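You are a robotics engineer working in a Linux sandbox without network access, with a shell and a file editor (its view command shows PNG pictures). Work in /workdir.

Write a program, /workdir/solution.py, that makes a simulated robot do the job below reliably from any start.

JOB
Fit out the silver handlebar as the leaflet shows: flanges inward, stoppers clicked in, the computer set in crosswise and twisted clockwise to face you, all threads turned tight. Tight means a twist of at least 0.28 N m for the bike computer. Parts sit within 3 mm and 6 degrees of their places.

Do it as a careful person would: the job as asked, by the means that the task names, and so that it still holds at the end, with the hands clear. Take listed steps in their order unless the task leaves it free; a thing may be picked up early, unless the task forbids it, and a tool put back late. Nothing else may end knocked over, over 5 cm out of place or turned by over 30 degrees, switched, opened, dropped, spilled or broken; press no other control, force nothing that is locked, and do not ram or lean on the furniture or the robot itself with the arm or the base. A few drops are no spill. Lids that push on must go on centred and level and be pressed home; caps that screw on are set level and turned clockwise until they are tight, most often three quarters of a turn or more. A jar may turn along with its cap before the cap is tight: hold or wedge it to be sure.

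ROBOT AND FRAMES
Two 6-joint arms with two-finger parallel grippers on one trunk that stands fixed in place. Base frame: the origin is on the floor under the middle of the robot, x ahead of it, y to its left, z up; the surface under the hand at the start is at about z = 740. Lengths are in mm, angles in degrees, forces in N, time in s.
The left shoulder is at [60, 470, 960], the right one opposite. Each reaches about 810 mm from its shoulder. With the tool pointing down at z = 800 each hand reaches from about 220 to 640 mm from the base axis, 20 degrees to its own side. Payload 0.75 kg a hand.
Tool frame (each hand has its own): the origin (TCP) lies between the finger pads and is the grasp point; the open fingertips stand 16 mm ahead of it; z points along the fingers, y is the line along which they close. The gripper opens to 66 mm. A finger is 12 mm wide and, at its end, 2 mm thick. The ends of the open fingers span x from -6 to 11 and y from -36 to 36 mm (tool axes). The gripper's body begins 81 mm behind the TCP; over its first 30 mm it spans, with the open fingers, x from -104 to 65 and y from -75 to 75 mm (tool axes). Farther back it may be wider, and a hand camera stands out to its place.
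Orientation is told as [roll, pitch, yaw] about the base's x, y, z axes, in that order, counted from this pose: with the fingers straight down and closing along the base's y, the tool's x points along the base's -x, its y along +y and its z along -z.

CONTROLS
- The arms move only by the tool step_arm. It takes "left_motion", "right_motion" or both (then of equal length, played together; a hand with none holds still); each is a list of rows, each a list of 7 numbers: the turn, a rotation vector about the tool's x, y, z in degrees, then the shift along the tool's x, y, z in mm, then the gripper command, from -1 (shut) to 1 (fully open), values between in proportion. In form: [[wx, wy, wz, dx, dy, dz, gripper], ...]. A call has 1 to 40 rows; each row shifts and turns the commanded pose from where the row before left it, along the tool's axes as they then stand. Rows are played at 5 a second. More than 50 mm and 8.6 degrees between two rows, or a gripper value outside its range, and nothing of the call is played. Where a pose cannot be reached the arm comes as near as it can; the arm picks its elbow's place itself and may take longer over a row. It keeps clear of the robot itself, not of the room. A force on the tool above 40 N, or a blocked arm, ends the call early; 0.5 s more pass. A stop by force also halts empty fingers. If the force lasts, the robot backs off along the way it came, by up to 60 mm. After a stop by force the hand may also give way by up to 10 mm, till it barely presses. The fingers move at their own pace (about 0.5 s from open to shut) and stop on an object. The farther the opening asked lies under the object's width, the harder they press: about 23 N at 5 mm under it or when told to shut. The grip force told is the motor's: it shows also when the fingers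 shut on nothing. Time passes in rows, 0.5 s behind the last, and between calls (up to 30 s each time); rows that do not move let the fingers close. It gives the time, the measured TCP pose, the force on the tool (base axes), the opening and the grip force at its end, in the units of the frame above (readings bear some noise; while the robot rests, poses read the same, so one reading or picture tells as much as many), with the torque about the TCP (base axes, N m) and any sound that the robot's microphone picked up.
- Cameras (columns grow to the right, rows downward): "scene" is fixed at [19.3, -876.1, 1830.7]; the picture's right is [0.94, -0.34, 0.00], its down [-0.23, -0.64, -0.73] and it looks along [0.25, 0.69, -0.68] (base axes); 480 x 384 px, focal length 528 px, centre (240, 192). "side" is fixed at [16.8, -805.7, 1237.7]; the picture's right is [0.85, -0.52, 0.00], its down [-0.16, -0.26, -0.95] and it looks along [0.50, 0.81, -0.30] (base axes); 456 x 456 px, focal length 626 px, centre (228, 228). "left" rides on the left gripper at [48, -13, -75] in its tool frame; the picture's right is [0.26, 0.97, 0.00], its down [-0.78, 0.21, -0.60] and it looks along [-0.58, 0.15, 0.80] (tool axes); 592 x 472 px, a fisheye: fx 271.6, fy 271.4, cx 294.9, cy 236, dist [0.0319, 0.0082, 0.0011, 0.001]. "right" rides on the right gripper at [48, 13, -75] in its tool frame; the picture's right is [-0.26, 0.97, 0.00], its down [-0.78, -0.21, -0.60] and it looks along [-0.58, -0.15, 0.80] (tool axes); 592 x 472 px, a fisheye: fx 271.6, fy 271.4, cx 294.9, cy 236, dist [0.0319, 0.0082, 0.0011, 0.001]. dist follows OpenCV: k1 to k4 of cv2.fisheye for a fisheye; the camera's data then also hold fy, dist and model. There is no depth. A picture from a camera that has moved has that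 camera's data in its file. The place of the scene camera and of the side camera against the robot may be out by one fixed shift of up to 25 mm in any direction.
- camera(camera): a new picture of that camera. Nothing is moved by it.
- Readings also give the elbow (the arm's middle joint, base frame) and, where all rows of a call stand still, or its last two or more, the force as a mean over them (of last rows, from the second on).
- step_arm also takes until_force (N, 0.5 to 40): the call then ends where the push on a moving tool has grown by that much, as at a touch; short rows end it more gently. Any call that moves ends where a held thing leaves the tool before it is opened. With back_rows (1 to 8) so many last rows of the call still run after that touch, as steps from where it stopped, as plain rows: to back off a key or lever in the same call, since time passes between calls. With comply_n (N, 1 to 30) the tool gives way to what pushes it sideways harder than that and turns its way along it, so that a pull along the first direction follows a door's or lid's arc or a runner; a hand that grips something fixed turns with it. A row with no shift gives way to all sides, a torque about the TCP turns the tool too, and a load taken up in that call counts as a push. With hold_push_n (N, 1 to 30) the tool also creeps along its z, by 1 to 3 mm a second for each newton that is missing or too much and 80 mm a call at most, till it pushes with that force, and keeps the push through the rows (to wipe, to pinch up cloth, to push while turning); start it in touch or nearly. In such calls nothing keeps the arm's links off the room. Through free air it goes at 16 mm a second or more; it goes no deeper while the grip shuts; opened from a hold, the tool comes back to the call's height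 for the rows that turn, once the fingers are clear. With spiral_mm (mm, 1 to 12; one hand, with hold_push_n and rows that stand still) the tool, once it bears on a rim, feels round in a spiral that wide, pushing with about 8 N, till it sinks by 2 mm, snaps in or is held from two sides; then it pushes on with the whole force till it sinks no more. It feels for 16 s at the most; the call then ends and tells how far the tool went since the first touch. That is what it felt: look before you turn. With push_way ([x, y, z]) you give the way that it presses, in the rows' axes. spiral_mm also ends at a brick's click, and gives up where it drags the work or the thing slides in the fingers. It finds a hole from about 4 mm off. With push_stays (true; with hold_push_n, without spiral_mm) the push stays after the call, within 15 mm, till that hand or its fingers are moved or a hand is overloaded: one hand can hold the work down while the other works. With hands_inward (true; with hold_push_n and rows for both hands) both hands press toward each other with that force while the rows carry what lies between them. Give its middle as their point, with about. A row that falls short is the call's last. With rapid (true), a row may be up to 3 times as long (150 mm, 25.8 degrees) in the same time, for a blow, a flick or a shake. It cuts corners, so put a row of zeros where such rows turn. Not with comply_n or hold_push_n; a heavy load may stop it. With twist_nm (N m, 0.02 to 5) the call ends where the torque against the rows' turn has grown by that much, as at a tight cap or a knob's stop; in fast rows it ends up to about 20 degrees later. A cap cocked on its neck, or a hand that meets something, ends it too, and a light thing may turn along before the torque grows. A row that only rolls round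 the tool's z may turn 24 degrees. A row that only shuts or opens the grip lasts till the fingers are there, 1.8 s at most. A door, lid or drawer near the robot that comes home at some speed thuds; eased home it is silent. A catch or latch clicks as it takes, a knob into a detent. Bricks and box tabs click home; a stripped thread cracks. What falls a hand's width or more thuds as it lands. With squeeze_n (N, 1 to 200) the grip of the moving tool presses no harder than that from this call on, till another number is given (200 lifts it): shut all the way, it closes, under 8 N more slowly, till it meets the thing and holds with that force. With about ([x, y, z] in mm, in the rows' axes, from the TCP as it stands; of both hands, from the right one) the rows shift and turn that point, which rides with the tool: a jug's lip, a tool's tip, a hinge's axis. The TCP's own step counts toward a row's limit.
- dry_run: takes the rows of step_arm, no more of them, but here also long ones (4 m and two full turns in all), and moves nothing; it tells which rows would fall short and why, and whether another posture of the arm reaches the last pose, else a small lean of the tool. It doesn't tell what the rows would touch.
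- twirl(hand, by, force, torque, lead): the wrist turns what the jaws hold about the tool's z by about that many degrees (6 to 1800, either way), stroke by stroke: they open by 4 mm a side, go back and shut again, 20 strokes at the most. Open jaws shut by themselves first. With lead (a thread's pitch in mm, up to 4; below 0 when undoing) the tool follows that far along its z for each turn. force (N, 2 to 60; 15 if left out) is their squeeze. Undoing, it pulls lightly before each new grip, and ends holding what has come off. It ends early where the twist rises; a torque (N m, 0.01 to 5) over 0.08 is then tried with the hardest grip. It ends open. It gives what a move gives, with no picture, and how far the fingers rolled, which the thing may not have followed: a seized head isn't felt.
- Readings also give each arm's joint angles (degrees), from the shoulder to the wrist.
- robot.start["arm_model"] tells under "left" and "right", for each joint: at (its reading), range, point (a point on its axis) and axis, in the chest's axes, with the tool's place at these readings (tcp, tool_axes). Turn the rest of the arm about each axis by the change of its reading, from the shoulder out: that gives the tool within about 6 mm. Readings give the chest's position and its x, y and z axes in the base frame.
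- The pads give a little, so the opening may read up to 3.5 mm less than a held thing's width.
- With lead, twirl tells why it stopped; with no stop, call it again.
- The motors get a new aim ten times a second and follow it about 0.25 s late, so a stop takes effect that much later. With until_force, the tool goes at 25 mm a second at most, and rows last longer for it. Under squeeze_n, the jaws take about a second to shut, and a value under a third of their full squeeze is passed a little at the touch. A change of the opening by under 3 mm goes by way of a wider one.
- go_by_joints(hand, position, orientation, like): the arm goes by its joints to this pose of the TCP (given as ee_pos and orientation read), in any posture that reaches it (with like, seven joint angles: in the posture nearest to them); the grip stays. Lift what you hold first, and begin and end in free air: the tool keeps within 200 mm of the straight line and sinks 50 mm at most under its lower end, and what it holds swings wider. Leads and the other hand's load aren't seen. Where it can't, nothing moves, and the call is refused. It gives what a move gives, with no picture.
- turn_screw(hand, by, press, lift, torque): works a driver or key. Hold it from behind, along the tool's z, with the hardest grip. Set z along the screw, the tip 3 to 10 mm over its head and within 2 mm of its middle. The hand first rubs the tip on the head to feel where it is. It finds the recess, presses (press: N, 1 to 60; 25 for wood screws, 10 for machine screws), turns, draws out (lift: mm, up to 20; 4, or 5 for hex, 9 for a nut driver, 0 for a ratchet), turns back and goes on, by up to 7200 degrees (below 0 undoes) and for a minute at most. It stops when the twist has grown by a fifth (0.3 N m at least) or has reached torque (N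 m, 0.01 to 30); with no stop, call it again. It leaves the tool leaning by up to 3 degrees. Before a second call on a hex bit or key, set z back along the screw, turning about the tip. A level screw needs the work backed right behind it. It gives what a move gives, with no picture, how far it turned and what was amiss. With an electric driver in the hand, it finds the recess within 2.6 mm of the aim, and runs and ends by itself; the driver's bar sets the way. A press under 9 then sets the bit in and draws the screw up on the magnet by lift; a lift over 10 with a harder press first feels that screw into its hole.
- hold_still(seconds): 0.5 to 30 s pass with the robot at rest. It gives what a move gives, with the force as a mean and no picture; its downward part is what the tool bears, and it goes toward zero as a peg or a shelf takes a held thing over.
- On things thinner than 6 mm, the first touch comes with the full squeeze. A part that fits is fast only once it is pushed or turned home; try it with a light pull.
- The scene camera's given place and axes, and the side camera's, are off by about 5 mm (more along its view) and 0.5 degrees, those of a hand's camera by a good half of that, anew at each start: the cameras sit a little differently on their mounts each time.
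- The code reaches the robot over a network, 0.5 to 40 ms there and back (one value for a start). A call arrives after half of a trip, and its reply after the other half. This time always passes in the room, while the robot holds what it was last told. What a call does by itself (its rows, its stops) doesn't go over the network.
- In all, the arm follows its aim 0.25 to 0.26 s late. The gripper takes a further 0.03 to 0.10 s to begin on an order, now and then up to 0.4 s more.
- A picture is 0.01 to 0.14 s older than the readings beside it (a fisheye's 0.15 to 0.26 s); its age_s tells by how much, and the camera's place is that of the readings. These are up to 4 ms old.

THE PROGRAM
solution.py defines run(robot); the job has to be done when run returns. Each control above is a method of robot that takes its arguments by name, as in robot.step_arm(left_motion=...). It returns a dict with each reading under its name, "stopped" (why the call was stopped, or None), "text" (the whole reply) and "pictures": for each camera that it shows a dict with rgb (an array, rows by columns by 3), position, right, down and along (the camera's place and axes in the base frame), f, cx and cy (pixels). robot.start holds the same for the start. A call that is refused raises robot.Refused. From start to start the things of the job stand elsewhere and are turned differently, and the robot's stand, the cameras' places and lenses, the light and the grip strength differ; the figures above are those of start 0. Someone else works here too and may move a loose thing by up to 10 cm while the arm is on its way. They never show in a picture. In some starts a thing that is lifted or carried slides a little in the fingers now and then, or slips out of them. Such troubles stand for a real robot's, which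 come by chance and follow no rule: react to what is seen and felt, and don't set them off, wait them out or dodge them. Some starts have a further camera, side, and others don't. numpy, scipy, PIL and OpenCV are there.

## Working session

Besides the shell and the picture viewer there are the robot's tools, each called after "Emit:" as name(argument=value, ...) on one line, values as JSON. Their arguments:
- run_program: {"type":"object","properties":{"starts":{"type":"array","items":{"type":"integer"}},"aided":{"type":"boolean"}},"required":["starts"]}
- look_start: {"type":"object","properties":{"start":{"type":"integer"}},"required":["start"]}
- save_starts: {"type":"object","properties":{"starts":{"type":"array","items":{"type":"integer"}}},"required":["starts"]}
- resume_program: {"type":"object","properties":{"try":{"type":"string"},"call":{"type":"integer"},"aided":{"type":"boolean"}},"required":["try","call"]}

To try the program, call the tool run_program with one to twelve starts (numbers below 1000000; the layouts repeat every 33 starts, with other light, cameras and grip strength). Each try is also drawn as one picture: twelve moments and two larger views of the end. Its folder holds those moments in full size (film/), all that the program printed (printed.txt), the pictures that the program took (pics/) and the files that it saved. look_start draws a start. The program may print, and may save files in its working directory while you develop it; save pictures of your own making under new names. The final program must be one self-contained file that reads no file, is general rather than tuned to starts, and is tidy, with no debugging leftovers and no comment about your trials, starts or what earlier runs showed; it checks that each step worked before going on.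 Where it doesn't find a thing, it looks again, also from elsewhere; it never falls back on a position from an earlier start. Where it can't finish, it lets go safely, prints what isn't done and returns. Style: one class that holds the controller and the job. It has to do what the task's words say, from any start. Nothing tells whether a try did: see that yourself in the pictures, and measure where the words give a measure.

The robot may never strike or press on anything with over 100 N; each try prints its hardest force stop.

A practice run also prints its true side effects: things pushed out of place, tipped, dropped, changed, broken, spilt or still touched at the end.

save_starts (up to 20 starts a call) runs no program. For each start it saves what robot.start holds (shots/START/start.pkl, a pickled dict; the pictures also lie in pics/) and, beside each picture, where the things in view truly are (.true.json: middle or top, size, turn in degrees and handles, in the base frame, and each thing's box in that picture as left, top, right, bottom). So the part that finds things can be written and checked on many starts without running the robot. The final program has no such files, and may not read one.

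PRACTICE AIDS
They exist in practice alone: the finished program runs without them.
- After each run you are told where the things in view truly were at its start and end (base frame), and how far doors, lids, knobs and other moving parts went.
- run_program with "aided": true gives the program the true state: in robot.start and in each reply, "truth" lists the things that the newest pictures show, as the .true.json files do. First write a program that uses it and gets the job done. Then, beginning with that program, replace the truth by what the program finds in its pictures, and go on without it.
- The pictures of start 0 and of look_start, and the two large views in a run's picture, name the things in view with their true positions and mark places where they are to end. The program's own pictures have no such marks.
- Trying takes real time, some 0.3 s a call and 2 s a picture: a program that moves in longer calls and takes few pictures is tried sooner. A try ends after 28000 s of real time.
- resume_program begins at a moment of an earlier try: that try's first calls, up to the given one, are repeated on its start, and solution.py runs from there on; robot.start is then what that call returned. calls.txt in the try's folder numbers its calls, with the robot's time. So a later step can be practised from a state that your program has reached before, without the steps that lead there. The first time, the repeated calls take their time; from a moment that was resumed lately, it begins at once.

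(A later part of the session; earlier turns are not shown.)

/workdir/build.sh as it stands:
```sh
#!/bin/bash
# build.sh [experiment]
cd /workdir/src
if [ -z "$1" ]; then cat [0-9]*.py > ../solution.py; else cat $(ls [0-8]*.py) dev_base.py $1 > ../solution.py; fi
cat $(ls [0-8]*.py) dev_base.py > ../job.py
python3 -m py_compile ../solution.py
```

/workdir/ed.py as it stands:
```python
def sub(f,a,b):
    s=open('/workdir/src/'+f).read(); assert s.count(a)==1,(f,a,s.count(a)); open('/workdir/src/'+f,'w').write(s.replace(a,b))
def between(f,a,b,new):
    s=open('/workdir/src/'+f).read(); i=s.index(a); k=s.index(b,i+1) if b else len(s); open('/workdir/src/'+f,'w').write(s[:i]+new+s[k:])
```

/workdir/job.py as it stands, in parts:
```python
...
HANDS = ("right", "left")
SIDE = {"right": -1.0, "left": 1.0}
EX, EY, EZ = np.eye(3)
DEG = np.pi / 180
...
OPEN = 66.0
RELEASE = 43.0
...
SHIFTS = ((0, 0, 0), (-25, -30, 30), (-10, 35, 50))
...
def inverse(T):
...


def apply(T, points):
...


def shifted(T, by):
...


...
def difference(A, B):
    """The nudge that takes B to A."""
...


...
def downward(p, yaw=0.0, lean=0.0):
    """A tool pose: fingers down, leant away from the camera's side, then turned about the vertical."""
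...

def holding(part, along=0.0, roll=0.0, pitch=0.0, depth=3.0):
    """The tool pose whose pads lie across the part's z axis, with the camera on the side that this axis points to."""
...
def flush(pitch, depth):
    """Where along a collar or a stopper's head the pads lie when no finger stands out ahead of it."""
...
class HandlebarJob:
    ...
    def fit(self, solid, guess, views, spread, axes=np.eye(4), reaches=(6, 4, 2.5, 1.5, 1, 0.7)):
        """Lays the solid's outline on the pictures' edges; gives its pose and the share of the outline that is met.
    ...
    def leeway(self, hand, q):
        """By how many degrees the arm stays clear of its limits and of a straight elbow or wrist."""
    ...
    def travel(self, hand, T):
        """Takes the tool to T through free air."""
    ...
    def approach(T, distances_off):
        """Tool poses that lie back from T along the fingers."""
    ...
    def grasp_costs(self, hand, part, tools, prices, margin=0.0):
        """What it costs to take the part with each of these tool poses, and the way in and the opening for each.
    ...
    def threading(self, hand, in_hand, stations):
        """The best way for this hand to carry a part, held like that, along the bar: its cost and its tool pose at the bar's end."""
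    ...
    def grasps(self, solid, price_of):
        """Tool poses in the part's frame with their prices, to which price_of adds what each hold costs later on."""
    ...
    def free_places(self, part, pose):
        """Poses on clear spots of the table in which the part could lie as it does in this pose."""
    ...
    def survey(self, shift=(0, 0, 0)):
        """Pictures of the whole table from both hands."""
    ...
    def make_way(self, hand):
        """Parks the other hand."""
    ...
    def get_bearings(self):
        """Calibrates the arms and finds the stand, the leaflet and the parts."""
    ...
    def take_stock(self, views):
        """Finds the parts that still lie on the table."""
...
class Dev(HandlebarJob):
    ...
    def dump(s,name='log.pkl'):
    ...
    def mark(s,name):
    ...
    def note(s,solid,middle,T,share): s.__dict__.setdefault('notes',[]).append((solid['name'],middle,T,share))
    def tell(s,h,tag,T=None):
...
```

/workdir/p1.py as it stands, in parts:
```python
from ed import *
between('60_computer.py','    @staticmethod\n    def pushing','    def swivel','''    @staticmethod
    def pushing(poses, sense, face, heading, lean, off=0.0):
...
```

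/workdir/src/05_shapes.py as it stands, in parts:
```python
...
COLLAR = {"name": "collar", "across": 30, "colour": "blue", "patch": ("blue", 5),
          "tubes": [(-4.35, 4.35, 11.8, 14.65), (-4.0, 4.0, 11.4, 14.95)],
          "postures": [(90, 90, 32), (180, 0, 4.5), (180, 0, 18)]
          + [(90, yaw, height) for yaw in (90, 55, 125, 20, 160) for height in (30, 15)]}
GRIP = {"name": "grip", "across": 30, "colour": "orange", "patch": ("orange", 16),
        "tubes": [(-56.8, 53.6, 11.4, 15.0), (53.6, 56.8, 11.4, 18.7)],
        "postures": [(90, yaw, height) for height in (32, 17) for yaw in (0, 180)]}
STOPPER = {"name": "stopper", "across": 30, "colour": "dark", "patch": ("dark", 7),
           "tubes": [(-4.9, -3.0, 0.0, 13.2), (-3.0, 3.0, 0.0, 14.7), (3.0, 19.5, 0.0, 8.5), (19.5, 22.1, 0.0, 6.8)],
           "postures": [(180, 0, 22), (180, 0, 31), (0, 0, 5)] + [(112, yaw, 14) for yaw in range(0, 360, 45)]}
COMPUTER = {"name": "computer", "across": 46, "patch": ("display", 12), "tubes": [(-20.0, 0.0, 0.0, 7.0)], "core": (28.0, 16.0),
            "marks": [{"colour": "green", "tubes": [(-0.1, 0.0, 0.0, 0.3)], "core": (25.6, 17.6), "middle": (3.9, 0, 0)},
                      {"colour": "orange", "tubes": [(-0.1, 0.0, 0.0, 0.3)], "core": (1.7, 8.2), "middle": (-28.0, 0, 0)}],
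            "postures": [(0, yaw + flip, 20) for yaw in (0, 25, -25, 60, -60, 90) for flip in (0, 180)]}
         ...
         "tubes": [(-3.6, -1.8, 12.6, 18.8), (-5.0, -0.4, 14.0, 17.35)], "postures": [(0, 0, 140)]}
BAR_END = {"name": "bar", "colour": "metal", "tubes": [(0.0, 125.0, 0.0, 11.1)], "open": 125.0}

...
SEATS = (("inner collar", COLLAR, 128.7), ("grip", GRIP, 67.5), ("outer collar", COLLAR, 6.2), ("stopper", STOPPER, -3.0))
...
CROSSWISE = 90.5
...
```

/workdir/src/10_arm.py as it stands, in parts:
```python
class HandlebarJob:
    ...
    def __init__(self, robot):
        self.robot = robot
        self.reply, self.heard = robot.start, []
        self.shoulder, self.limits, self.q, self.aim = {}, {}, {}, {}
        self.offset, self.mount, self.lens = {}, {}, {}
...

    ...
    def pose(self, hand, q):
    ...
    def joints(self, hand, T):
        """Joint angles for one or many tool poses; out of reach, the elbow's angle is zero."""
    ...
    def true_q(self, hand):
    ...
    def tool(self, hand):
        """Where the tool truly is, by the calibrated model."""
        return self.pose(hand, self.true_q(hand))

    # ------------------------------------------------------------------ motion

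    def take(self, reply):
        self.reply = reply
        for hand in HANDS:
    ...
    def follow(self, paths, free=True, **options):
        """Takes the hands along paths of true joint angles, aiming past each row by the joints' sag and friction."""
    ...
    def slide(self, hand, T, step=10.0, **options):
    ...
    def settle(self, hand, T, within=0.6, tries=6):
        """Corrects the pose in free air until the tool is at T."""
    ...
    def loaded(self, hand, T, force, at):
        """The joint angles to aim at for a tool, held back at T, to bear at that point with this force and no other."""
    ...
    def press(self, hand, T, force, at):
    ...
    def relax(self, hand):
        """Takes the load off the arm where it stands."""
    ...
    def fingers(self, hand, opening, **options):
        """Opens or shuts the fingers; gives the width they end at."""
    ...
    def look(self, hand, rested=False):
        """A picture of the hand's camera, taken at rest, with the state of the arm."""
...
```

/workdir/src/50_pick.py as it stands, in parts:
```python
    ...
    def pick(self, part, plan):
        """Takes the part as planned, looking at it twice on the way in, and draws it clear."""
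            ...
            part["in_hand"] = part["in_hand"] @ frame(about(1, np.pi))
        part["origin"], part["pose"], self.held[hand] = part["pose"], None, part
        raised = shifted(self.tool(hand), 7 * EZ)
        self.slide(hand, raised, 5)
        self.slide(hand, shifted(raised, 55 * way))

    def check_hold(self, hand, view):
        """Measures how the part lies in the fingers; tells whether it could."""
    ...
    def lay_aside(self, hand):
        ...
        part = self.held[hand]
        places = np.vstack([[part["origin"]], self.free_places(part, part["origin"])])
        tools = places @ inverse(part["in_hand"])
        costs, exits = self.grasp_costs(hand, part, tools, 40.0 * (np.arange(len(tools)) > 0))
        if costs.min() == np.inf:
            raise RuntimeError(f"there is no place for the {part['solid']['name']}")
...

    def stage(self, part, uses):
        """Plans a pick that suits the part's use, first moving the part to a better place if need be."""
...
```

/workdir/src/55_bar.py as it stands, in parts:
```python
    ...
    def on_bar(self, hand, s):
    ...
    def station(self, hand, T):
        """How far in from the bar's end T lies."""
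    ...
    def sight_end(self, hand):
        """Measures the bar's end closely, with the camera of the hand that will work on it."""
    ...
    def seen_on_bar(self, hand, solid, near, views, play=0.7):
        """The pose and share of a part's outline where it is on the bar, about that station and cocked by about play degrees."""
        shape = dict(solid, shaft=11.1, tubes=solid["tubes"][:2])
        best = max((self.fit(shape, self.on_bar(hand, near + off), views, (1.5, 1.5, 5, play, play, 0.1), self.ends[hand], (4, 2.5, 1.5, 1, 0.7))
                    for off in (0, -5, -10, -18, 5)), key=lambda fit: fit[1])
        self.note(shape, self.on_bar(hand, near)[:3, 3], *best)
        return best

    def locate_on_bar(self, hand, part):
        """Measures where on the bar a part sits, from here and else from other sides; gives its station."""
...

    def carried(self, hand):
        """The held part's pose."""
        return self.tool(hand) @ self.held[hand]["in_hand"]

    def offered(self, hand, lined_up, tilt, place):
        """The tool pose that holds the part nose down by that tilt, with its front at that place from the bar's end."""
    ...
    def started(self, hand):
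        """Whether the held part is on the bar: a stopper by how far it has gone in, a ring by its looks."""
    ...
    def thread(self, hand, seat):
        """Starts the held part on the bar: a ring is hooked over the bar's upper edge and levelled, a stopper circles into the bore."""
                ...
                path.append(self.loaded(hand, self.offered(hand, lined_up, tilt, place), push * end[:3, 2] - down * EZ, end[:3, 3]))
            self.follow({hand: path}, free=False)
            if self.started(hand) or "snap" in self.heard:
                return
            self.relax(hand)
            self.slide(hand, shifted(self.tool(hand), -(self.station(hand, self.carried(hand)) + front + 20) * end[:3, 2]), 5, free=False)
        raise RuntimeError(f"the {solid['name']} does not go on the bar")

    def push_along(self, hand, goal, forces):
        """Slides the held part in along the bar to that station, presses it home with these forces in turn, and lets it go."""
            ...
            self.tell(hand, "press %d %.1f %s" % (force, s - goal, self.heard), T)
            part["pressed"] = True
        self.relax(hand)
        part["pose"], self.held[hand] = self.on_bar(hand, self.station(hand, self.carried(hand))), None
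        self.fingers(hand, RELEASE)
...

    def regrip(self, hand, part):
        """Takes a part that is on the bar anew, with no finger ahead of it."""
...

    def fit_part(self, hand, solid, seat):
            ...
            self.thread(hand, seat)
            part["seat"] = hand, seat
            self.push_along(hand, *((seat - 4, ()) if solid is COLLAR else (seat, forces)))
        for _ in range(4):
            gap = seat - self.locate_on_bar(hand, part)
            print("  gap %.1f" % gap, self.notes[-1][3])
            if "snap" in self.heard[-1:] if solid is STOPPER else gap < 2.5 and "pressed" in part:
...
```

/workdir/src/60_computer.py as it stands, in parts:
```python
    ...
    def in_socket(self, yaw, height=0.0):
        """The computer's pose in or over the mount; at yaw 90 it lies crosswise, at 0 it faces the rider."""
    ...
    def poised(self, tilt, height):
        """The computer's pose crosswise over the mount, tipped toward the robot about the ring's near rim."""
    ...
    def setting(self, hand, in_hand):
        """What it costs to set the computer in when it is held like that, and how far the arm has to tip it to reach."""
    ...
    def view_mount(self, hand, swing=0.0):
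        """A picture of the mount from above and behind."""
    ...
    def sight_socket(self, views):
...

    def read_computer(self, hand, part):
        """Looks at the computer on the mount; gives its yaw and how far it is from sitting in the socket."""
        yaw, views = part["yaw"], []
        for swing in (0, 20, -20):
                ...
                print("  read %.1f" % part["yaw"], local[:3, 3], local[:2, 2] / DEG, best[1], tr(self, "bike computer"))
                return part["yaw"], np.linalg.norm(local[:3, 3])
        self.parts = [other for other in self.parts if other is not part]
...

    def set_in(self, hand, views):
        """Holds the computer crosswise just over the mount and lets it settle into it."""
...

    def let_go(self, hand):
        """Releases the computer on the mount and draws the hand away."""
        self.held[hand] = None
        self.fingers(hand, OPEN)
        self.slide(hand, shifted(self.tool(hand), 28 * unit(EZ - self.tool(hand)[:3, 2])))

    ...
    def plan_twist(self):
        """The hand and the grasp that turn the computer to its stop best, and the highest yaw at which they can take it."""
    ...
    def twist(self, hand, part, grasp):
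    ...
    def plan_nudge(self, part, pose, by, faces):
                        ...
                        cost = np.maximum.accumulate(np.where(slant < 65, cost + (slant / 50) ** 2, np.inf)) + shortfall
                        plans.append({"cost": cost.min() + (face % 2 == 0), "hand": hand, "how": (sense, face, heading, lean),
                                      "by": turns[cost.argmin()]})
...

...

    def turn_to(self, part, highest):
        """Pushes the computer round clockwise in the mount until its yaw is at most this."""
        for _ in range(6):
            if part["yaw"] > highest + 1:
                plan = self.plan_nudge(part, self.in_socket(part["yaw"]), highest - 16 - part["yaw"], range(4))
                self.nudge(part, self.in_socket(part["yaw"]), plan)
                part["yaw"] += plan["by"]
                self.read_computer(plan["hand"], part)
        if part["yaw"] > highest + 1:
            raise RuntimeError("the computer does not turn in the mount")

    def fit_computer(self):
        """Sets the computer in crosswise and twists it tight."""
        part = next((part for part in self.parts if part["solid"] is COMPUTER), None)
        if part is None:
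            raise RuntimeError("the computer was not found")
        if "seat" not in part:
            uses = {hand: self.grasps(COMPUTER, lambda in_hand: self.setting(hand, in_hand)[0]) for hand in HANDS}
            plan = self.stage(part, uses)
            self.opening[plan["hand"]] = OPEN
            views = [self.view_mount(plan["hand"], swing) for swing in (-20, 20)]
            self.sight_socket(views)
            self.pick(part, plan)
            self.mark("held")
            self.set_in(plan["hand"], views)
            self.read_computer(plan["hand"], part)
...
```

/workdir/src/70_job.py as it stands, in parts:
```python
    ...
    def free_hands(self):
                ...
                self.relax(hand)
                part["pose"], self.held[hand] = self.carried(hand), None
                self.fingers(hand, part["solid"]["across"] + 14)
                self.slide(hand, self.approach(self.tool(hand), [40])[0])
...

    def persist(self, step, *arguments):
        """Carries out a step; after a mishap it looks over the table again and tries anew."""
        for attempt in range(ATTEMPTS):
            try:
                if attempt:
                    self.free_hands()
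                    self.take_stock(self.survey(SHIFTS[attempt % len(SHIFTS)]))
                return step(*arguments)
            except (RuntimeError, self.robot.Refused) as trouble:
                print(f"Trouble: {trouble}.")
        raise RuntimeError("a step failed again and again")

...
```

```bash
cd /workdir && cp -r src src_bak3 && cat > p2.py <<'E'
from ed import *
sub('60_computer.py','cost.min() + (face % 2 == 0),','cost.min() + 2 * (face % 2 == 0),')
# slips keep the last known pose
sub('10_arm.py','''                    self.held[hand] = None
                    raise''','''                    part["pose"], self.held[hand] = self.carried(hand), None
                    raise''')
sub('55_bar.py','''    def carried(self, hand):
        """The held part's pose."""
        return self.tool(hand) @ self.held[hand]["in_hand"]

''','')
sub('10_arm.py','''        return self.pose(hand, self.true_q(hand))
''','''        return self.pose(hand, self.true_q(hand))

    def carried(self, hand):
        """The held part's pose."""
        return self.tool(hand) @ self.held[hand]["in_hand"]
''')
sub('10_arm.py','''        self.reply, self.heard = robot.start, []
''','''        self.troubles = (RuntimeError, ValueError, IndexError, robot.Refused)
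        self.reply, self.heard = robot.start, []
''')
between('55_bar.py','        shape = dict(solid, shaft=11.1','        self.note(shape','''        shapes = [dict(solid, shaft=11.1, tubes=solid["tubes"][:2])]
        shapes += [BUTTED_COLLAR] if solid is COLLAR and near < 20 else []
        best = max((self.fit(shape, self.on_bar(hand, near + off), views, (1.5, 1.5, 5, play, play, 0.1), self.ends[hand], (4, 2.5, 1.5, 1, 0.7))
                    for shape in shapes for off in (0, -5, -10, -18, 5)), key=lambda fit: fit[1])
''')
sub('55_bar.py','self.note(shape, self','self.note(solid, self')
sub('05_shapes.py','BAR_END = ','BUTTED_COLLAR = dict(COLLAR, tubes=[(-4.35, 4.35, 14.3, 14.8)], shaft=14.2)\nBAR_END = ')
sub('55_bar.py','''            self.follow({hand: path}, free=False)
            if self.started(hand) or "snap" in self.heard:
                return
''','''            part["seat"] = hand, seat
            self.follow({hand: path}, free=False)
            if self.started(hand) or "snap" in self.heard:
                return
''')
sub('55_bar.py','''5, free=False)
        raise RuntimeError(f"the {solid['name']} does not go on the bar")''','''5, free=False)
            del part["seat"]
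        raise RuntimeError(f"the {solid['name']} does not go on the bar")''')
sub('55_bar.py','''            part["pressed"] = True
        self.relax(hand)
''','''            part["pressed"] = True
        self.follow({hand: [self.loaded(hand, self.tool(hand), 5 * (part["solid"] is STOPPER) * axis, at)]}, free=False)
''')
between('55_bar.py','    def regrip',None,'''    def reach_on_bar(self, hand, part, hold):
        """The tool pose for this hold on a part that is on the bar, from which the part can be pushed to its seat."""
        cost, T = self.threading(hand, inverse(hold), np.array([self.station(hand, part["pose"]), part["seat"][1]]))
        if cost == np.inf:
            raise RuntimeError(f"the {part['solid']['name']} cannot be reached on the bar")
        return shifted(T, (part["pose"] - self.ends[hand])[:3, 3])

    def regrip(self, hand, part):
        """Takes a part that is on the bar anew, with no finger ahead of it."""
        pitch, depth = (45, 7) if part["solid"] is STOPPER else (12, 3)
        hold = holding(np.eye(4), 25 if part["solid"] is GRIP else flush(pitch, depth) - 0.7, 0, pitch, depth)
        T = self.reach_on_bar(hand, part, hold)
        self.opening[hand] = RELEASE
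        self.travel(hand, self.approach(T, [35])[0])
        self.slide(hand, T, 6)
        self.settle(hand, T, 0.8, 2)
        self.fingers(hand, 0)
        part["in_hand"], self.held[hand] = inverse(hold), part

    def click_in(self, hand, part):
        """Pushes on a stopper's head with the shut fingertips until it clicks."""
        axis, T = self.ends[hand][:3, 2], self.reach_on_bar(hand, part, holding(np.eye(4), -9, 0, 45, 15))
        self.opening[hand] = 0
        self.travel(hand, shifted(T, -18 * axis))
        self.slide(hand, shifted(T, -3 * axis), 5)
        self.settle(hand, shifted(T, -3 * axis), 1.5, 2)
        self.heard = []
        for force in (3, 9, 14, 19):
            if "snap" not in self.heard[-1:]:
                T = shifted(T, max(difference(self.tool(hand), T)[:3] @ axis, 0) * axis)
                self.press(hand, T, force * axis, apply(T, 15 * EZ))
                self.tell(hand, "thumb %d %s" % (force, self.heard), T)
        self.slide(hand, shifted(T, -15 * axis), 5, free=False)
        self.opening[hand] = RELEASE
        self.travel(hand, self.approach(T, [40])[0])

    def choose(self, hand, solid, seat):
        """The part of this kind that is laid out for this seat: on this hand's side, and an inner collar by its grip's flange."""
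        lying = sorted((part for part in self.parts if "seat" not in part), key=lambda part: -SIDE[hand] * part["pose"][1, 3])
        grips, own = ([part for part in lying if part["solid"] is kind] for kind in (GRIP, solid))
        if not own:
            raise RuntimeError(f"no {solid['name']} was found")
        if seat == SEATS[0][2] and grips:
            return min(own[:2], key=lambda part: np.linalg.norm(part["pose"][:3, 3] - apply(grips[0]["pose"], 94 * EZ)))
        return own[0]

    def fit_part(self, hand, solid, seat):
        """Puts a part of this kind on its seat, or finishes seating the one that is there."""
        forces = (8, 12, 16) if solid is STOPPER else (7,)
        part = next((part for part in self.parts if part.get("seat") == (hand, seat)), None)
        self.make_way(hand)
        if part is None:
            if seat == SEATS[0][2]:
                self.sight_end(hand)
            part, stations = self.choose(hand, solid, seat), np.linspace(-solid["tubes"][-1][1] - 25, seat, 3)
            self.pick(part, self.stage(part, {hand: self.grasps(solid, lambda in_hand: self.threading(hand, in_hand, stations)[0])}))
            self.heard = []
            self.thread(hand, seat)
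            self.push_along(hand, *((seat - 4, ()) if solid is COLLAR else (seat, forces)))
        for _ in range(4):
            gap = seat - self.locate_on_bar(hand, part)
            print("  gap %.1f" % gap, self.notes[-1][3], self.heard)
            if "snap" in self.heard[-1:] if solid is STOPPER else gap < 2.5 and "pressed" in part:
                return
            if solid is STOPPER and gap < 8:
                self.click_in(hand, part)
            else:
                self.regrip(hand, part)
                self.push_along(hand, seat, forces)
        raise RuntimeError(f"the {solid['name']} does not go home")
''')
between('50_pick.py','        places = np.vstack([[part["origin"]]','        if costs.min() == np.inf','''        ways = [part["origin"]] + [downward((0, 0, 0), 0, lean) @ part["in_hand"] for lean in (0, 30, -30)]
        places = [part["origin"][None]] + [self.free_places(part, pose) for pose in ways]
        tools = np.vstack(places) @ inverse(part["in_hand"])
        costs, exits = self.grasp_costs(hand, part, tools, np.repeat([0, 40, 80, 80, 80], [len(some) for some in places]))
''')
between('60_computer.py','    def set_in','    def let_go','''    def hover(self, hand, tilt):
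        """Lowers the computer to just over the mount, checking its hold on the way; tells whether it got there."""
        for height in (8, 2, 2, 2):
            goal = self.poised(tilt, height + max(3 - tilt / 4, 0))
            T = goal @ inverse(self.held[hand]["in_hand"])
            if self.leeway(hand, self.joints(hand, T)) < -2:
                break
            self.slide(hand, T, 4)
            self.settle(hand, T, 0.6 if height < 5 else 1.5)
            self.tell(hand, "over %d" % tilt, T)
            seen = self.check_hold(hand, self.look(hand))
            if seen and height < 5 and (np.abs(difference(self.carried(hand), goal)) < (1.3, 1.3, 2, 4 * DEG, 4 * DEG, 1.5 * DEG)).all():
                return True
        return False

    def set_in(self, part):
        """Takes the computer, holds it crosswise just over the mount and lets it settle into it."""
        plan = self.stage(part, {hand: self.grasps(COMPUTER, lambda in_hand: self.setting(hand, in_hand)[0]) for hand in HANDS})
        hand = plan["hand"]
        self.opening[hand] = OPEN
        views = [] if "seat" in part else [self.view_mount(hand, swing) for swing in (-20, 20)]
        self.sight_socket(views)
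        self.pick(part, plan)
        part.pop("seat", None)
        for _ in range(3):
            cost, tilt = self.setting(hand, part["in_hand"])
            if cost == np.inf:
                break
            self.travel(hand, self.poised(tilt, 25) @ inverse(part["in_hand"]))
            views.append(self.look(hand))
            self.check_hold(hand, views[-1])
            self.sight_socket(views)
            if self.hover(hand, tilt):
                part.update(seat="mount", yaw=CROSSWISE, pose=self.in_socket(CROSSWISE))
                return self.let_go(hand)
            self.slide(hand, shifted(self.tool(hand), 20 * EZ), 5)
        raise RuntimeError("the computer cannot be brought over the mount")

''')
between('60_computer.py','    def read_computer','        yaw, views','''    def read_computer(self, part):
        """Looks at the computer on the mount and notes its yaw; tells whether it sits in the socket."""
        hand = "left" if self.stand[1, 3] > 0 else "right"
''')
sub('60_computer.py','return part["yaw"], np.linalg.norm(local[:3, 3])','return np.linalg.norm(local[:3, 3]) < 3 and local[2, 2] > np.cos(4 * DEG)')
between('60_computer.py','    def turn_to',None,'''    def turn_to(self, part, highest):
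        """Pushes the computer round clockwise in the mount until its yaw is at most this."""
        for _ in range(7):
            if part["yaw"] < highest + 1:
                return
            plan = self.plan_nudge(part, self.in_socket(part["yaw"]), highest - 16 - part["yaw"], range(4))
            self.nudge(part, self.in_socket(part["yaw"]), plan)
            part["yaw"] += plan["by"]
            if not self.read_computer(part):
                raise RuntimeError("the computer has come out of the socket")
        raise RuntimeError("the computer does not turn in the mount")

    def fit_computer(self):
        """Sets the computer in crosswise and twists it tight."""
        part = next((part for part in self.parts if part["solid"] is COMPUTER), {"solid": COMPUTER, "seat": "mount", "yaw": CROSSWISE})
        if "seat" not in part or not self.read_computer(part) or not -7 < part["yaw"] < CROSSWISE + 6:
            self.set_in(part)
            if not self.read_computer(part) or abs(part["yaw"] - CROSSWISE) > 5:
                raise RuntimeError("the computer has not settled into the socket")
        hand, grasp, highest = self.plan_twist()
        self.turn_to(part, highest)
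        tight = self.twist(hand, part, grasp)
        if not (self.read_computer(part) and tight and abs(part["yaw"]) < 5):
            raise RuntimeError("the computer is not tight")
''')
between('70_job.py','            except (RuntimeError, self.robot.Refused) as trouble:\n                print(f"Trouble',None,'''            except self.troubles as trouble:
                print(f"Trouble: {trouble}.")
        return False

    def run(self):
        chains = [[(f"the {hand} {name}", self.fit_part, hand, solid, seat) for name, solid, seat in SEATS] for hand in HANDS]
        chains.append([("the computer", self.fit_computer)])
        try:
            self.get_bearings()
            for steps in chains:
                while steps and self.persist(*steps[0][1:]):
                    print(f"Fitted {steps.pop(0)[0]}.")
                    self.mark("step%d" % (9 - sum(map(len, chains))))
            self.free_hands()
        except self.troubles as trouble:
            print(f"Giving up: {trouble}.")
        if any(chains):
            print(f"Not done: {', '.join(step[0] for steps in chains for step in steps)}.")
''')
sub('70_job.py','''                if attempt:
                    self.free_hands()
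                    self.take_stock(self.survey(SHIFTS[attempt % len(SHIFTS)]))
                return step(*arguments)
''','''                if self.upset:
                    self.free_hands()
                    self.take_stock(self.survey(SHIFTS[attempt % len(SHIFTS)]))
                self.upset = True
                step(*arguments)
                self.upset = False
                return True
''')
sub('70_job.py','after a mishap it looks over the table again and tries anew."""','after a mishap it looks over the table again and tries anew. Tells whether it worked."""')
sub('10_arm.py','self.reply, self.heard = robot.start, []','self.reply, self.heard, self.upset = robot.start, [], False')
E
python3 p2.py && cat > src/full.py <<'E'
import builtins, traceback, sys
def print(*a,**k):
    with open('dbg.txt','a') as f:
        builtins.print(*a,file=f,**k)
        if sys.exc_info()[0] not in (None,RuntimeError): traceback.print_exc(file=f)
    if a and str(a[0]).startswith(('Trouble','Giving','Not done','!')): builtins.print(*a)
def run(robot):
    j=Dev(robot)
    try: j.run()
    finally: j.dump()
E
./build.sh full.py; df -h . | tail -1; du -sh runs; sed -n '/def read_computer/,/def hover/p' src/60_computer.py
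```

```text
/dev/vda        252G  5.5G   76G   7% /
3.8G	runs
    def read_computer(self, part):
        """Looks at the computer on the mount and notes its yaw; tells whether it sits in the socket."""
        hand = "left" if self.stand[1, 3] > 0 else "right"
        yaw, views = part["yaw"], []
        for swing in (0, 20, -20):
            views.append(self.view_mount(hand, swing))
            best = (None, 0.0)
            for off in sorted(range(-180, 180, 12), key=abs):
                best = max(best, self.fit(COMPUTER, self.in_socket(yaw + off), views, (3, 3, 1, 3, 3, 10)), key=lambda fit: fit[1])
                if best[1] > 0.8:
                    break
            self.note(COMPUTER, self.in_socket(yaw)[:3, 3], *best)
            if best[1] > 0.55:
                local = inverse(self.in_socket(yaw)) @ best[0]
                part["pose"], part["yaw"] = best[0], yaw + np.arctan2(local[1, 0], local[0, 0]) / DEG
                print("  read %.1f" % part["yaw"], local[:3, 3], local[:2, 2] / DEG, best[1], tr(self, "bike computer"))
                return np.linalg.norm(local[:3, 3]) < 3 and local[2, 2] > np.cos(4 * DEG)
        self.parts = [other for other in self.parts if other is not part]
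        raise RuntimeError("the computer is not on the mount")

    def hover(self, hand, tilt):
```

```bash
cd /workdir && cat > p3.py <<'E'
from ed import *
sub('60_computer.py','''        yaw, views = part["yaw"], []
''','''        yaw, views, others = part["yaw"], [], [other for other in self.parts if other is not part]
''')
sub('60_computer.py','''                print("  read %.1f"''','''                self.parts = others + [part]
                print("  read %.1f"''')
sub('60_computer.py','''        self.parts = [other for other in self.parts if other is not part]
        raise RuntimeError("the computer is not on the mount")''','''        self.parts = others
        raise RuntimeError("the computer is not on the mount")''')
sub('60_computer.py','''        part.pop("seat", None)
''','')
sub('50_pick.py','''        part["origin"], part["pose"], self.held[hand] = part["pose"], None, part
''','''        part["origin"], part["pose"], self.held[hand] = part["pose"], None, part
        part.pop("seat", None)
''')
sub('60_computer.py','''yaw=CROSSWISE, pose=''','''yaw=CROSSWISE, turned=False, pose=''')
between('60_computer.py','        if "seat" not in part or not self.read','        hand, grasp, highest = self.plan_twist()','''        seated = "seat" in part and self.read_computer(part)
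        if not seated or not (part.get("turned") or abs(part["yaw"] - CROSSWISE) < 5):
            self.set_in(part)
            if not self.read_computer(part) or abs(part["yaw"] - CROSSWISE) > 5:
                raise RuntimeError("the computer has not settled into the socket")
        part["turned"] = True
''')
sub('05_shapes.py','"middle": (3.9, 0, 0)','"middle": (2.9, 0, 0)')
sub('05_shapes.py','"middle": (-28.0, 0, 0)','"middle": (-29.0, 0, 0)')
E
python3 p3.py && ./build.sh full.py
```

```text
(no output)
```

Emit:
run_program(starts=[12,0,1,21,4,2,11,16], aided=true)

```text
start 12: the simulator could not run this start; take another

start 0: the program crashed; ended at 625 s after 416 calls; force stops 0; side effects: hb computer is still touched; hb computer does not stay where it was left; picture: runs/035_start0/film.png
truly, at the start (base frame, mm): lock collar middle [373.0, 439.0, 772.0], turned -162.0 degrees; lock collar middle [435.0, 262.0, 772.0], turned 19.0 degrees; flanged grip middle [404.0, 350.0, 772.0], turned 15.0 degrees; lock collar middle [510.0, -16.0, 772.0], turned 171.0 degrees; lock collar middle [484.0, -202.0, 772.0], turned -8.0 degrees; flanged grip middle [497.0, -110.0, 772.0], turned -12.0 degrees; bar end stopper middle [419.0, 508.0, 753.0], turned -96.0 degrees; bar end stopper middle [383.0, -91.0, 753.0], turned -2.0 degrees; bike computer middle [405.0, 74.0, 750.0], turned -35.0 degrees; finned pad middle [500.0, -461.0, 771.0], turned -90.0 degrees; finned pad middle [500.0, -513.0, 771.0], turned -90.0 degrees; pad board middle [500.0, -485.0, 752.0], turned -90.0 degrees; left grip rest middle [417.0, 315.0, 756.0], turned -71.0 degrees; pin board middle [500.0, -755.0, 754.0], turned -90.0 degrees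; cassette lockring middle [398.0, 772.0, 765.0], turned -90.0 degrees; right grip rest middle [492.0, -146.0, 756.0], turned -98.0 degrees
truly, at the end (base frame, mm): lock collar middle [577.0, 316.0, 865.0], turned 6.0 degrees; lock collar middle [564.0, 438.0, 865.0], turned -174.0 degrees; flanged grip middle [571.0, 377.0, 865.0], turned 6.0 degrees; lock collar middle [577.0, -146.0, 865.0], turned -6.0 degrees; lock collar middle [564.0, -269.0, 865.0], turned -6.0 degrees; flanged grip middle [571.0, -208.0, 865.0], turned -6.0 degrees; bar end stopper middle [564.0, 439.0, 865.0], turned -174.0 degrees; bar end stopper middle [564.0, -269.0, 865.0], turned -6.0 degrees; bike computer middle [663.0, 87.0, 894.0], turned 0.0 degrees; handlebar leaflet middle [742.0, 160.0, 873.0], turned -85.0 degrees; finned pad middle [500.0, -513.0, 771.0], turned -90.0 degrees; finned pad middle [500.0, -461.0, 771.0], turned -90.0 degrees; right grip rest middle [493.0, -147.0, 756.0], turned -98.0 degrees; pad board middle [500.0, -485.0, 752.0], turned -90.0 degrees; left grip rest middle [416.0, 315.0, 756.0], turned -71.0 degrees; pin board middle [500.0, -755.0, 754.0], turned -90.0 degrees
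Traceback (most recent call last):
  File "solution.py", line 1746, in run
    try: j.run()
         ~~~~~^^
  File "solution.py", line 1680, in run
    while steps and self.persist(*steps[0][1:]):
                    ~~~~~~~~~~~~^^^^^^^^^^^^^^^
  File "solution.py", line 1667, in persist
    step(*arguments)
    ~~~~^^^^^^^^^^^^
  File "solution.py", line 1633, in fit_computer
    self.set_in(part)
    ~~~~~~~~~~~^^^^^^
  File "solution.py", line 1482, in set_in
    if self.hover(hand, tilt):
       ~~~~~~~~~~^^^^^^^^^^^^
  File "solution.py", line 1461, in hover
    seen = self.check_hold(hand, self.look(hand))
  File "solution.py", line 1131, in check_hold
    T, share = self.fit(part["solid"], guess, [view], (4, 0.7, 4, 3, 10, 3), tool, (4, 2.5, 1.5, 1, 0.7))
               ~~~~~~~~^^^^^^^^^^^^^^^^^^^^^^^^^^^^^^^^^^^^^^^^^^^^^^^^^^^^^^^^^^^^^^^^^^^^^^^^^^^^^^^^^^
  File "solution.py", line 700, in fit
    found = [e for e in (self.edges(shape, T, view, reach) for shape in solid.get("marks", [solid]) for view in views) if e]
                        ^^^^^^^^^^^^^^^^^^^^^^^^^^^^^^^^^^^^^^^^^^^^^^^^^^^^^^^^^^^^^^^^^^^^^^^^^^^^^^^^^^^^^^^^^^^^^^
  File "solution.py", line 700, in <genexpr>
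    found = [e for e in (self.edges(shape, T, view, reach) for shape in solid.get("marks", [solid]) for view in views) if e]
                         ~~~~~~~~~~^^^^^^^^^^^^^^^^^^^^^^^
  File "solution.py", line 668, in edges
    seen = self.in_sight(view, pixels[:, None] + unit(across)[:, None] * np.array([[-2], [2]])).min(1) > 0
           ~~~~~~~~~~~~~^^^^^^^^^^^^^^^^^^^^^^^^^^^^^^^^^^^^^^^^^^^^^^^^^^^^^^^^^^^^^^^^^^^^^^^
  File "solution.py", line 635, in in_sight
    return sample(cv2.copyMakeBorder(self.unhidden(view), 1, 1, 1, 1, cv2.BORDER_CONSTANT, value=0), pixels + 1)
  File "solution.py", line 134, in sample
    values = cv2.remap(image, flat, None, cv2.INTER_LINEAR, borderMode=cv2.BORDER_REPLICATE)
cv2.error: OpenCV(4.12.0) /io/opencv/modules/imgproc/src/imgwarp.cpp:1703: error: (-215:Assertion failed) !_map1.empty() in function 'remap'

start 1: the simulator could not run this start; take another

start 21: the program crashed; ended at 632 s after 394 calls; force stops 0; side effects: hb computer is still touched; picture: runs/035_start21/film.png
truly, at the start (base frame, mm): lock collar middle [478.0, 369.0, 772.0], turned -180.0 degrees; lock collar middle [483.0, 181.0, 772.0], turned 1.0 degrees; flanged grip middle [481.0, 275.0, 772.0], turned -3.0 degrees; lock collar middle [376.0, -130.0, 772.0], turned 170.0 degrees; lock collar middle [364.0, -317.0, 772.0], turned -4.0 degrees; flanged grip middle [370.0, -224.0, 772.0], turned -7.0 degrees; bar end stopper middle [478.0, -98.0, 753.0], turned 95.0 degrees; bar end stopper middle [329.0, -418.0, 753.0], turned -8.0 degrees; bike computer middle [399.0, 279.0, 750.0], turned 13.0 degrees; right grip rest middle [367.0, -261.0, 756.0], turned -94.0 degrees; left grip rest middle [482.0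, 238.0, 756.0], turned -89.0 degrees; handlebar leaflet middle [671.0, -73.0, 873.0], turned -98.0 degrees
truly, at the end (base frame, mm): lock collar middle [527.0, 216.0, 865.0], turned 6.0 degrees; lock collar middle [514.0, 339.0, 865.0], turned 6.0 degrees; flanged grip middle [521.0, 278.0, 865.0], turned 6.0 degrees; lock collar middle [527.0, -246.0, 865.0], turned -6.0 degrees; lock collar middle [515.0, -368.0, 865.0], turned 174.0 degrees; flanged grip middle [521.0, -307.0, 865.0], turned -7.0 degrees; bar end stopper middle [514.0, 339.0, 865.0], turned -174.0 degrees; bar end stopper middle [514.0, -369.0, 865.0], turned 174.0 degrees; bike computer middle [615.0, -16.0, 917.0], turned 1.0 degrees; handlebar leaflet middle [671.0, -73.0, 873.0], turned -98.0 degrees; finned pad middle [450.0, -561.0, 771.0], turned -90.0 degrees; left grip rest middle [485.0, 238.0, 756.0], turned -88.0 degrees; finned pad middle [450.0, -613.0, 771.0], turned -90.0 degrees; pad board middle [450.0, -585.0, 752.0], turned -90.0 degrees; right grip rest middle [368.0, -261.0, 756.0], turned -94.0 degrees
Traceback (most recent call last):
  File "solution.py", line 1746, in run
    try: j.run()
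         ~~~~~^^
  File "solution.py", line 1680, in run
    while steps and self.persist(*steps[0][1:]):
                    ~~~~~~~~~~~~^^^^^^^^^^^^^^^
  File "solution.py", line 1667, in persist
    step(*arguments)
    ~~~~^^^^^^^^^^^^
  File "solution.py", line 1633, in fit_computer
    self.set_in(part)
    ~~~~~~~~~~~^^^^^^
  File "solution.py", line 1480, in set_in
    self.check_hold(hand, views[-1])
    ~~~~~~~~~~~~~~~^^^^^^^^^^^^^^^^^
  File "solution.py", line 1131, in check_hold
    T, share = self.fit(part["solid"], guess, [view], (4, 0.7, 4, 3, 10, 3), tool, (4, 2.5, 1.5, 1, 0.7))
               ~~~~~~~~^^^^^^^^^^^^^^^^^^^^^^^^^^^^^^^^^^^^^^^^^^^^^^^^^^^^^^^^^^^^^^^^^^^^^^^^^^^^^^^^^^
  File "solution.py", line 700, in fit
    found = [e for e in (self.edges(shape, T, view, reach) for shape in solid.get("marks", [solid]) for view in views) if e]
                        ^^^^^^^^^^^^^^^^^^^^^^^^^^^^^^^^^^^^^^^^^^^^^^^^^^^^^^^^^^^^^^^^^^^^^^^^^^^^^^^^^^^^^^^^^^^^^^
  File "solution.py", line 700, in <genexpr>
    found = [e for e in (self.edges(shape, T, view, reach) for shape in solid.get("marks", [solid]) for view in views) if e]
                         ~~~~~~~~~~^^^^^^^^^^^^^^^^^^^^^^^
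  File "solution.py", line 668, in edges
    seen = self.in_sight(view, pixels[:, None] + unit(across)[:, None] * np.array([[-2], [2]])).min(1) > 0
           ~~~~~~~~~~~~~^^^^^^^^^^^^^^^^^^^^^^^^^^^^^^^^^^^^^^^^^^^^^^^^^^^^^^^^^^^^^^^^^^^^^^^
  File "solution.py", line 635, in in_sight
    return sample(cv2.copyMakeBorder(self.unhidden(view), 1, 1, 1, 1, cv2.BORDER_CONSTANT, value=0), pixels + 1)
  File "solution.py", line 134, in sample
    values = cv2.remap(image, flat, None, cv2.INTER_LINEAR, borderMode=cv2.BORDER_REPLICATE)
cv2.error: OpenCV(4.12.0) /io/opencv/modules/imgproc/src/imgwarp.cpp:1703: error: (-215:Assertion failed) !_map1.empty() in function 'remap'

start 4: the program ran to its end; ended at 864 s after 555 calls; force stops 0; side effects: none; picture: runs/035_start4/film.png
truly, at the start (base frame, mm): lock collar middle [418.0, 395.0, 772.0], turned 171.0 degrees; lock collar middle [394.0, 208.0, 772.0], turned -8.0 degrees; flanged grip middle [406.0, 301.0, 772.0], turned -12.0 degrees; lock collar middle [400.0, -58.0, 772.0], turned 179.0 degrees; lock collar middle [400.0, -246.0, 772.0], turned 0.0 degrees; flanged grip middle [400.0, -153.0, 772.0], turned -4.0 degrees; bar end stopper middle [299.0, -188.0, 753.0], turned -150.0 degrees; bar end stopper middle [338.0, -93.0, 753.0], turned 48.0 degrees; bike computer middle [476.0, -179.0, 750.0], turned -172.0 degrees; left grip rest middle [401.0, 264.0, 756.0], turned -97.0 degrees; right grip rest middle [400.0, -190.0, 756.0], turned -90.0 degrees
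truly, at the end (base frame, mm): lock collar middle [527.0, 266.0, 865.0], turned 6.0 degrees; lock collar middle [514.0, 389.0, 865.0], turned 6.0 degrees; flanged grip middle [521.0, 328.0, 865.0], turned -174.0 degrees; lock collar middle [527.0, -196.0, 865.0], turned -6.0 degrees; lock collar middle [514.0, -319.0, 865.0], turned -6.0 degrees; flanged grip middle [521.0, -258.0, 865.0], turned -6.0 degrees; bar end stopper middle [514.0, -319.0, 865.0], turned -6.0 degrees; bar end stopper middle [514.0, 389.0, 865.0], turned -174.0 degrees; bike computer middle [618.0, 35.0, 887.0], turned -89.0 degrees; finned pad middle [450.0, -511.0, 771.0], turned -90.0 degrees; finned pad middle [450.0, -563.0, 771.0], turned -90.0 degrees; pad board middle [450.0, -535.0, 752.0], turned -90.0 degrees; cassette lockring middle [348.0, 722.0, 765.0], turned -90.0 degrees; left grip rest middle [402.0, 264.0, 756.0], turned -98.0 degrees; right grip rest middle [400.0, -190.0, 756.0], turned -90.0 degrees

start 2: the program ran to its end; ended at 1468 s after 941 calls; force stops 0; side effects: none; picture: runs/035_start2/film.png
truly, at the start (base frame, mm): lock collar middle [389.0, 247.0, 772.0], turned -161.0 degrees; lock collar middle [455.0, 71.0, 772.0], turned 21.0 degrees; flanged grip middle [422.0, 159.0, 772.0], turned 16.0 degrees; lock collar middle [400.0, -208.0, 772.0], turned 179.0 degrees; lock collar middle [400.0, -396.0, 772.0], turned 0.0 degrees; flanged grip middle [400.0, -303.0, 772.0], turned -4.0 degrees; bar end stopper middle [307.0, 67.0, 753.0], turned -142.0 degrees; bar end stopper middle [492.0, -253.0, 753.0], turned -50.0 degrees; bike computer middle [311.0, -312.0, 750.0], turned 15.0 degrees; left grip rest middle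 [435.0, 124.0, 756.0], turned -69.0 degrees; right grip rest middle [400.0, -340.0, 756.0], turned -90.0 degrees; handlebar leaflet middle [670.0, 3.0, 873.0], turned -95.0 degrees
truly, at the end (base frame, mm): lock collar middle [527.0, 116.0, 865.0], turned 6.0 degrees; lock collar middle [514.0, 238.0, 865.0], turned 6.0 degrees; flanged grip middle [521.0, 177.0, 865.0], turned 6.0 degrees; lock collar middle [527.0, -346.0, 865.0], turned -6.0 degrees; lock collar middle [514.0, -470.0, 865.0], turned -6.0 degrees; flanged grip middle [521.0, -409.0, 865.0], turned -6.0 degrees; bar end stopper middle [307.0, 67.0, 753.0], turned -142.0 degrees; bar end stopper middle [514.0, 239.0, 865.0], turned -174.0 degrees; bike computer middle [618.0, -115.0, 887.0], turned -90.0 degrees; cassette lockring middle [348.0, 572.0, 765.0], turned -90.0 degrees; sprocket spacer middle [430.0, 592.0, 767.0], turned -90.0 degrees; right grip rest middle [400.0, -341.0, 756.0], turned -90.0 degrees; sprocket spacer middle [500.0, 556.0, 767.0], turned -90.0 degrees; finned pad middle [450.0, -661.0, 771.0], turned -90.0 degrees; sprocket spacer middle [500.0, 628.0, 767.0], turned -90.0 degrees; finned pad middle [450.0, -713.0, 771.0], turned -90.0 degrees
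Trouble: the stopper does not go home.
Trouble: the stopper does not go home.
Trouble: the stopper does not go home.
Trouble: the stopper does not go home.
Trouble: the stopper does not go home.
Not done: the right stopper.

start 11: the simulator could not run this start; take another

start 16: the program crashed; ended at 610 s after 382 calls; force stops 0; side effects: hb computer is still touched; picture: runs/035_start16/film.png
truly, at the start (base frame, mm): lock collar middle [380.0, 305.0, 772.0], turned -178.0 degrees; lock collar middle [390.0, 117.0, 772.0], turned 3.0 degrees; flanged grip middle [385.0, 211.0, 772.0], turned -1.0 degrees; lock collar middle [493.0, -219.0, 772.0], turned 172.0 degrees; lock collar middle [472.0, -406.0, 772.0], turned -7.0 degrees; flanged grip middle [482.0, -313.0, 772.0], turned -11.0 degrees; bar end stopper middle [476.0, 107.0, 753.0], turned -128.0 degrees; bar end stopper middle [331.0, -358.0, 753.0], turned 38.0 degrees; bike computer middle [298.0, 126.0, 750.0], turned 171.0 degrees; left grip rest middle [387.0, 174.0, 756.0], turned -87.0 degrees; right grip rest middle [478.0, -350.0, 756.0], turned -96.0 degrees
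truly, at the end (base frame, mm): lock collar middle [527.0, 166.0, 865.0], turned 6.0 degrees; lock collar middle [514.0, 288.0, 865.0], turned -174.0 degrees; flanged grip middle [521.0, 227.0, 865.0], turned 6.0 degrees; lock collar middle [527.0, -296.0, 865.0], turned -6.0 degrees; lock collar middle [514.0, -419.0, 865.0], turned 174.0 degrees; flanged grip middle [521.0, -358.0, 865.0], turned 174.0 degrees; bar end stopper middle [514.0, 289.0, 865.0], turned 6.0 degrees; bar end stopper middle [514.0, -419.0, 865.0], turned -6.0 degrees; bike computer middle [617.0, -64.0, 894.0], turned 0.0 degrees; handlebar leaflet middle [724.0, -80.0, 873.0], turned -86.0 degrees; cassette lockring middle [348.0, 622.0, 765.0], turned -90.0 degrees; right grip rest middle [480.0, -349.0, 756.0], turned -97.0 degrees; eleven tooth sprocket middle [348.0, 707.0, 766.0], turned -90.0 degrees; sprocket spacer middle [500.0, 606.0, 767.0], turned -90.0 degrees; left grip rest middle [388.0, 174.0, 756.0], turned -87.0 degrees; spacer board middle [420.0, 750.0, 754.0], turned -90.0 degrees
Traceback (most recent call last):
  File "solution.py", line 1746, in run
    try: j.run()
         ~~~~~^^
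  File "solution.py", line 1680, in run
    while steps and self.persist(*steps[0][1:]):
                    ~~~~~~~~~~~~^^^^^^^^^^^^^^^
  File "solution.py", line 1667, in persist
    step(*arguments)
    ~~~~^^^^^^^^^^^^
  File "solution.py", line 1633, in fit_computer
    self.set_in(part)
    ~~~~~~~~~~~^^^^^^
  File "solution.py", line 1482, in set_in
    if self.hover(hand, tilt):
       ~~~~~~~~~~^^^^^^^^^^^^
  File "solution.py", line 1461, in hover
    seen = self.check_hold(hand, self.look(hand))
  File "solution.py", line 1131, in check_hold
    T, share = self.fit(part["solid"], guess, [view], (4, 0.7, 4, 3, 10, 3), tool, (4, 2.5, 1.5, 1, 0.7))
               ~~~~~~~~^^^^^^^^^^^^^^^^^^^^^^^^^^^^^^^^^^^^^^^^^^^^^^^^^^^^^^^^^^^^^^^^^^^^^^^^^^^^^^^^^^
  File "solution.py", line 700, in fit
    found = [e for e in (self.edges(shape, T, view, reach) for shape in solid.get("marks", [solid]) for view in views) if e]
                        ^^^^^^^^^^^^^^^^^^^^^^^^^^^^^^^^^^^^^^^^^^^^^^^^^^^^^^^^^^^^^^^^^^^^^^^^^^^^^^^^^^^^^^^^^^^^^^
  File "solution.py", line 700, in <genexpr>
    found = [e for e in (self.edges(shape, T, view, reach) for shape in solid.get("marks", [solid]) for view in views) if e]
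                         ~~~~~~~~~~^^^^^^^^^^^^^^^^^^^^^^^
  File "solution.py", line 668, in edges
    seen = self.in_sight(view, pixels[:, None] + unit(across)[:, None] * np.array([[-2], [2]])).min(1) > 0
           ~~~~~~~~~~~~~^^^^^^^^^^^^^^^^^^^^^^^^^^^^^^^^^^^^^^^^^^^^^^^^^^^^^^^^^^^^^^^^^^^^^^^
  File "solution.py", line 635, in in_sight
    return sample(cv2.copyMakeBorder(self.unhidden(view), 1, 1, 1, 1, cv2.BORDER_CONSTANT, value=0), pixels + 1)
  File "solution.py", line 134, in sample
    values = cv2.remap(image, flat, None, cv2.INTER_LINEAR, borderMode=cv2.BORDER_REPLICATE)
cv2.error: OpenCV(4.12.0) /io/opencv/modules/imgproc/src/imgwarp.cpp:1703: error: (-215:Assertion failed) !_map1.empty() in function 'remap'
```

```bash
cd /workdir; ls runs | tail -9; ls runs/035_start12 runs/035_start1 2>&1 | head -30; grep -v "^  stroke\|^  pre " runs/035_start2/dbg.txt | cut -c1-150 | sed -n 18,60p
```

```text
034_start5
035_start0
035_start1
035_start11
035_start12
035_start16
035_start2
035_start21
035_start4
runs/035_start1:
dbg.txt
pics
printed.txt
solution.py
step1.pkl
step2.pkl
step3.pkl
step4.pkl

runs/035_start12:
dbg.txt
pics
printed.txt
solution.py
step1.pkl
step2.pkl
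step3.pkl
step4.pkl
step5.pkl
Fitted the right grip.
MARK step2 call 132 t 199.7
  at #141 [ 0.82 -0.24 -0.34  0.1  -0.22 -0.12] F [2.7, 1.1, -2.0] w 46.1
   tip [ 0.12 -0.03  3.05] [0.42 0.28] 1.00 []
   tip [ 0.02 -0.05  8.6 ] [0.2  0.24] 1.00 []
  gap 1.4 0.8466594 []
  press 7 -2.0 [] #171 [ 0.   -0.   -0.01  0.03 -0.3   0.08] F [2.9, -7.3, -1.0] w 28.0
  gap 1.5 0.8750282 []
Fitted the right outer collar.
MARK step3 call 176 t 261.3
  at #186 [-0.27  1.2  -0.4   0.36  0.13  0.03] F [-3.0, -2.3, 1.0] w 45.8
   tip [ 0.52 -0.32 13.56] [0.45 0.54] 1.00 []
  press 8 -3.0 [] #203 [-0.24  0.   -0.25  0.58  0.17 -0.56] F [2.3, -13.0, 7.5] w 28.2
  press 12 -3.0 [] #204 [-0.17 -0.   -0.2   0.45 -0.01 -0.38] F [1.3, -14.5, 4.0] w 28.2
  press 16 -2.9 [] #205 [-0.25 -0.   -0.33  0.75 -0.05 -0.57] F [0.8, -16.2, 3.0] w 28.5
  gap -1.2 0.5739486 []
  thumb 3 [] #213 [-2.35  7.31 -2.15  0.62  0.51  0.47] F [1.3, -1.5, 0.2] w 0.0
  thumb 9 [] #214 [-2.09  4.04 -2.15  0.61  0.36  0.32] F [2.4, -10.6, 2.9] w 0.0
  thumb 14 [] #215 [-2.37  0.15 -2.25  0.54  0.56  0.04] F [0.7, -17.1, 3.9] w 0.0
  thumb 19 [] #216 [-1.56  0.35 -2.73  0.43  0.43 -0.01] F [0.1, -21.8, 2.4] w 0.0
  gap -6.3 0.4166364 []
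  thumb 3 [] #228 [ 0.92  4.57  0.54  0.54 -0.24  0.26] F [2.8, -3.2, 0.7] w 0.0
  thumb 9 [] #229 [-0.92  1.44 -1.5   0.68  0.07 -0.07] F [2.8, -10.4, 0.4] w 0.0
  thumb 14 [] #230 [-1.02 -0.02 -1.25  0.27 -0.02 -0.01] F [-1.3, -15.8, 2.1] w 0.0
  thumb 19 [] #231 [-1.02 -0.12 -1.15  0.27 -0.02  0.09] F [0.6, -23.9, 4.3] w 0.0
  gap -7.1 0.48417154 []
  thumb 3 [] #241 [-0.8   4.66 -0.32  0.29  0.11  0.03] F [1.8, -1.9, -2.7] w 0.0
  thumb 9 [] #242 [-0.86  0.33 -0.33  0.28  0.04 -0.04] F [-0.6, -11.6, 2.1] w 0.0
  thumb 14 [] #243 [-0.7   0.19 -0.93  0.27 -0.02 -0.11] F [-0.2, -16.9, 4.0] w 0.0
  thumb 19 [] #244 [-0.72 -0.02 -0.94  0.39  0.1  -0.27] F [0.2, -22.6, 4.7] w 0.0
  gap -6.9 0.5053743 []
  thumb 3 [] #254 [-0.75  5.47 -1.48  0.39  0.18  0.4 ] F [5.0, -5.1, 2.4] w 0.0
  thumb 9 [] #255 [-1.31  0.02 -1.39  0.39  0.17  0.  ] F [2.4, -11.4, 2.7] w 0.0
  thumb 14 [] #256 [-1.21 -0.09 -1.27  0.29  0.11 -0.17] F [-0.6, -16.1, 2.3] w 0.0
  thumb 19 [] #257 [-1.4  -0.1  -1.06  0.23  0.38 -0.39] F [0.4, -20.1, 0.7] w 0.0
Trouble: the stopper does not go home.
  gap -6.9 0.6217957 []
  thumb 3 [] #308 [ 0.56  4.21  0.59  0.47 -0.03  0.18] F [1.9, -2.8, -0.1] w 0.0
  thumb 9 [] #309 [-0.71  0.97 -0.93  0.49  0.16 -0.1 ] F [4.2, -9.8, 2.7] w 0.0
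  thumb 14 [] #310 [-0.78 -0.03 -0.71  0.3   0.18 -0.1 ] F [-1.5, -15.2, 1.2] w 0.0
  thumb 19 [] #311 [-0.67 -0.12 -0.71  0.3   0.24 -0.03] F [1.1, -23.2, 5.4] w 0.0
  gap -6.9 0.49112758 []
  thumb 3 [] #322 [-0.55  4.24  0.57  0.47  0.04  0.55] F [0.5, -4.3, 0.3] w 0.1
```

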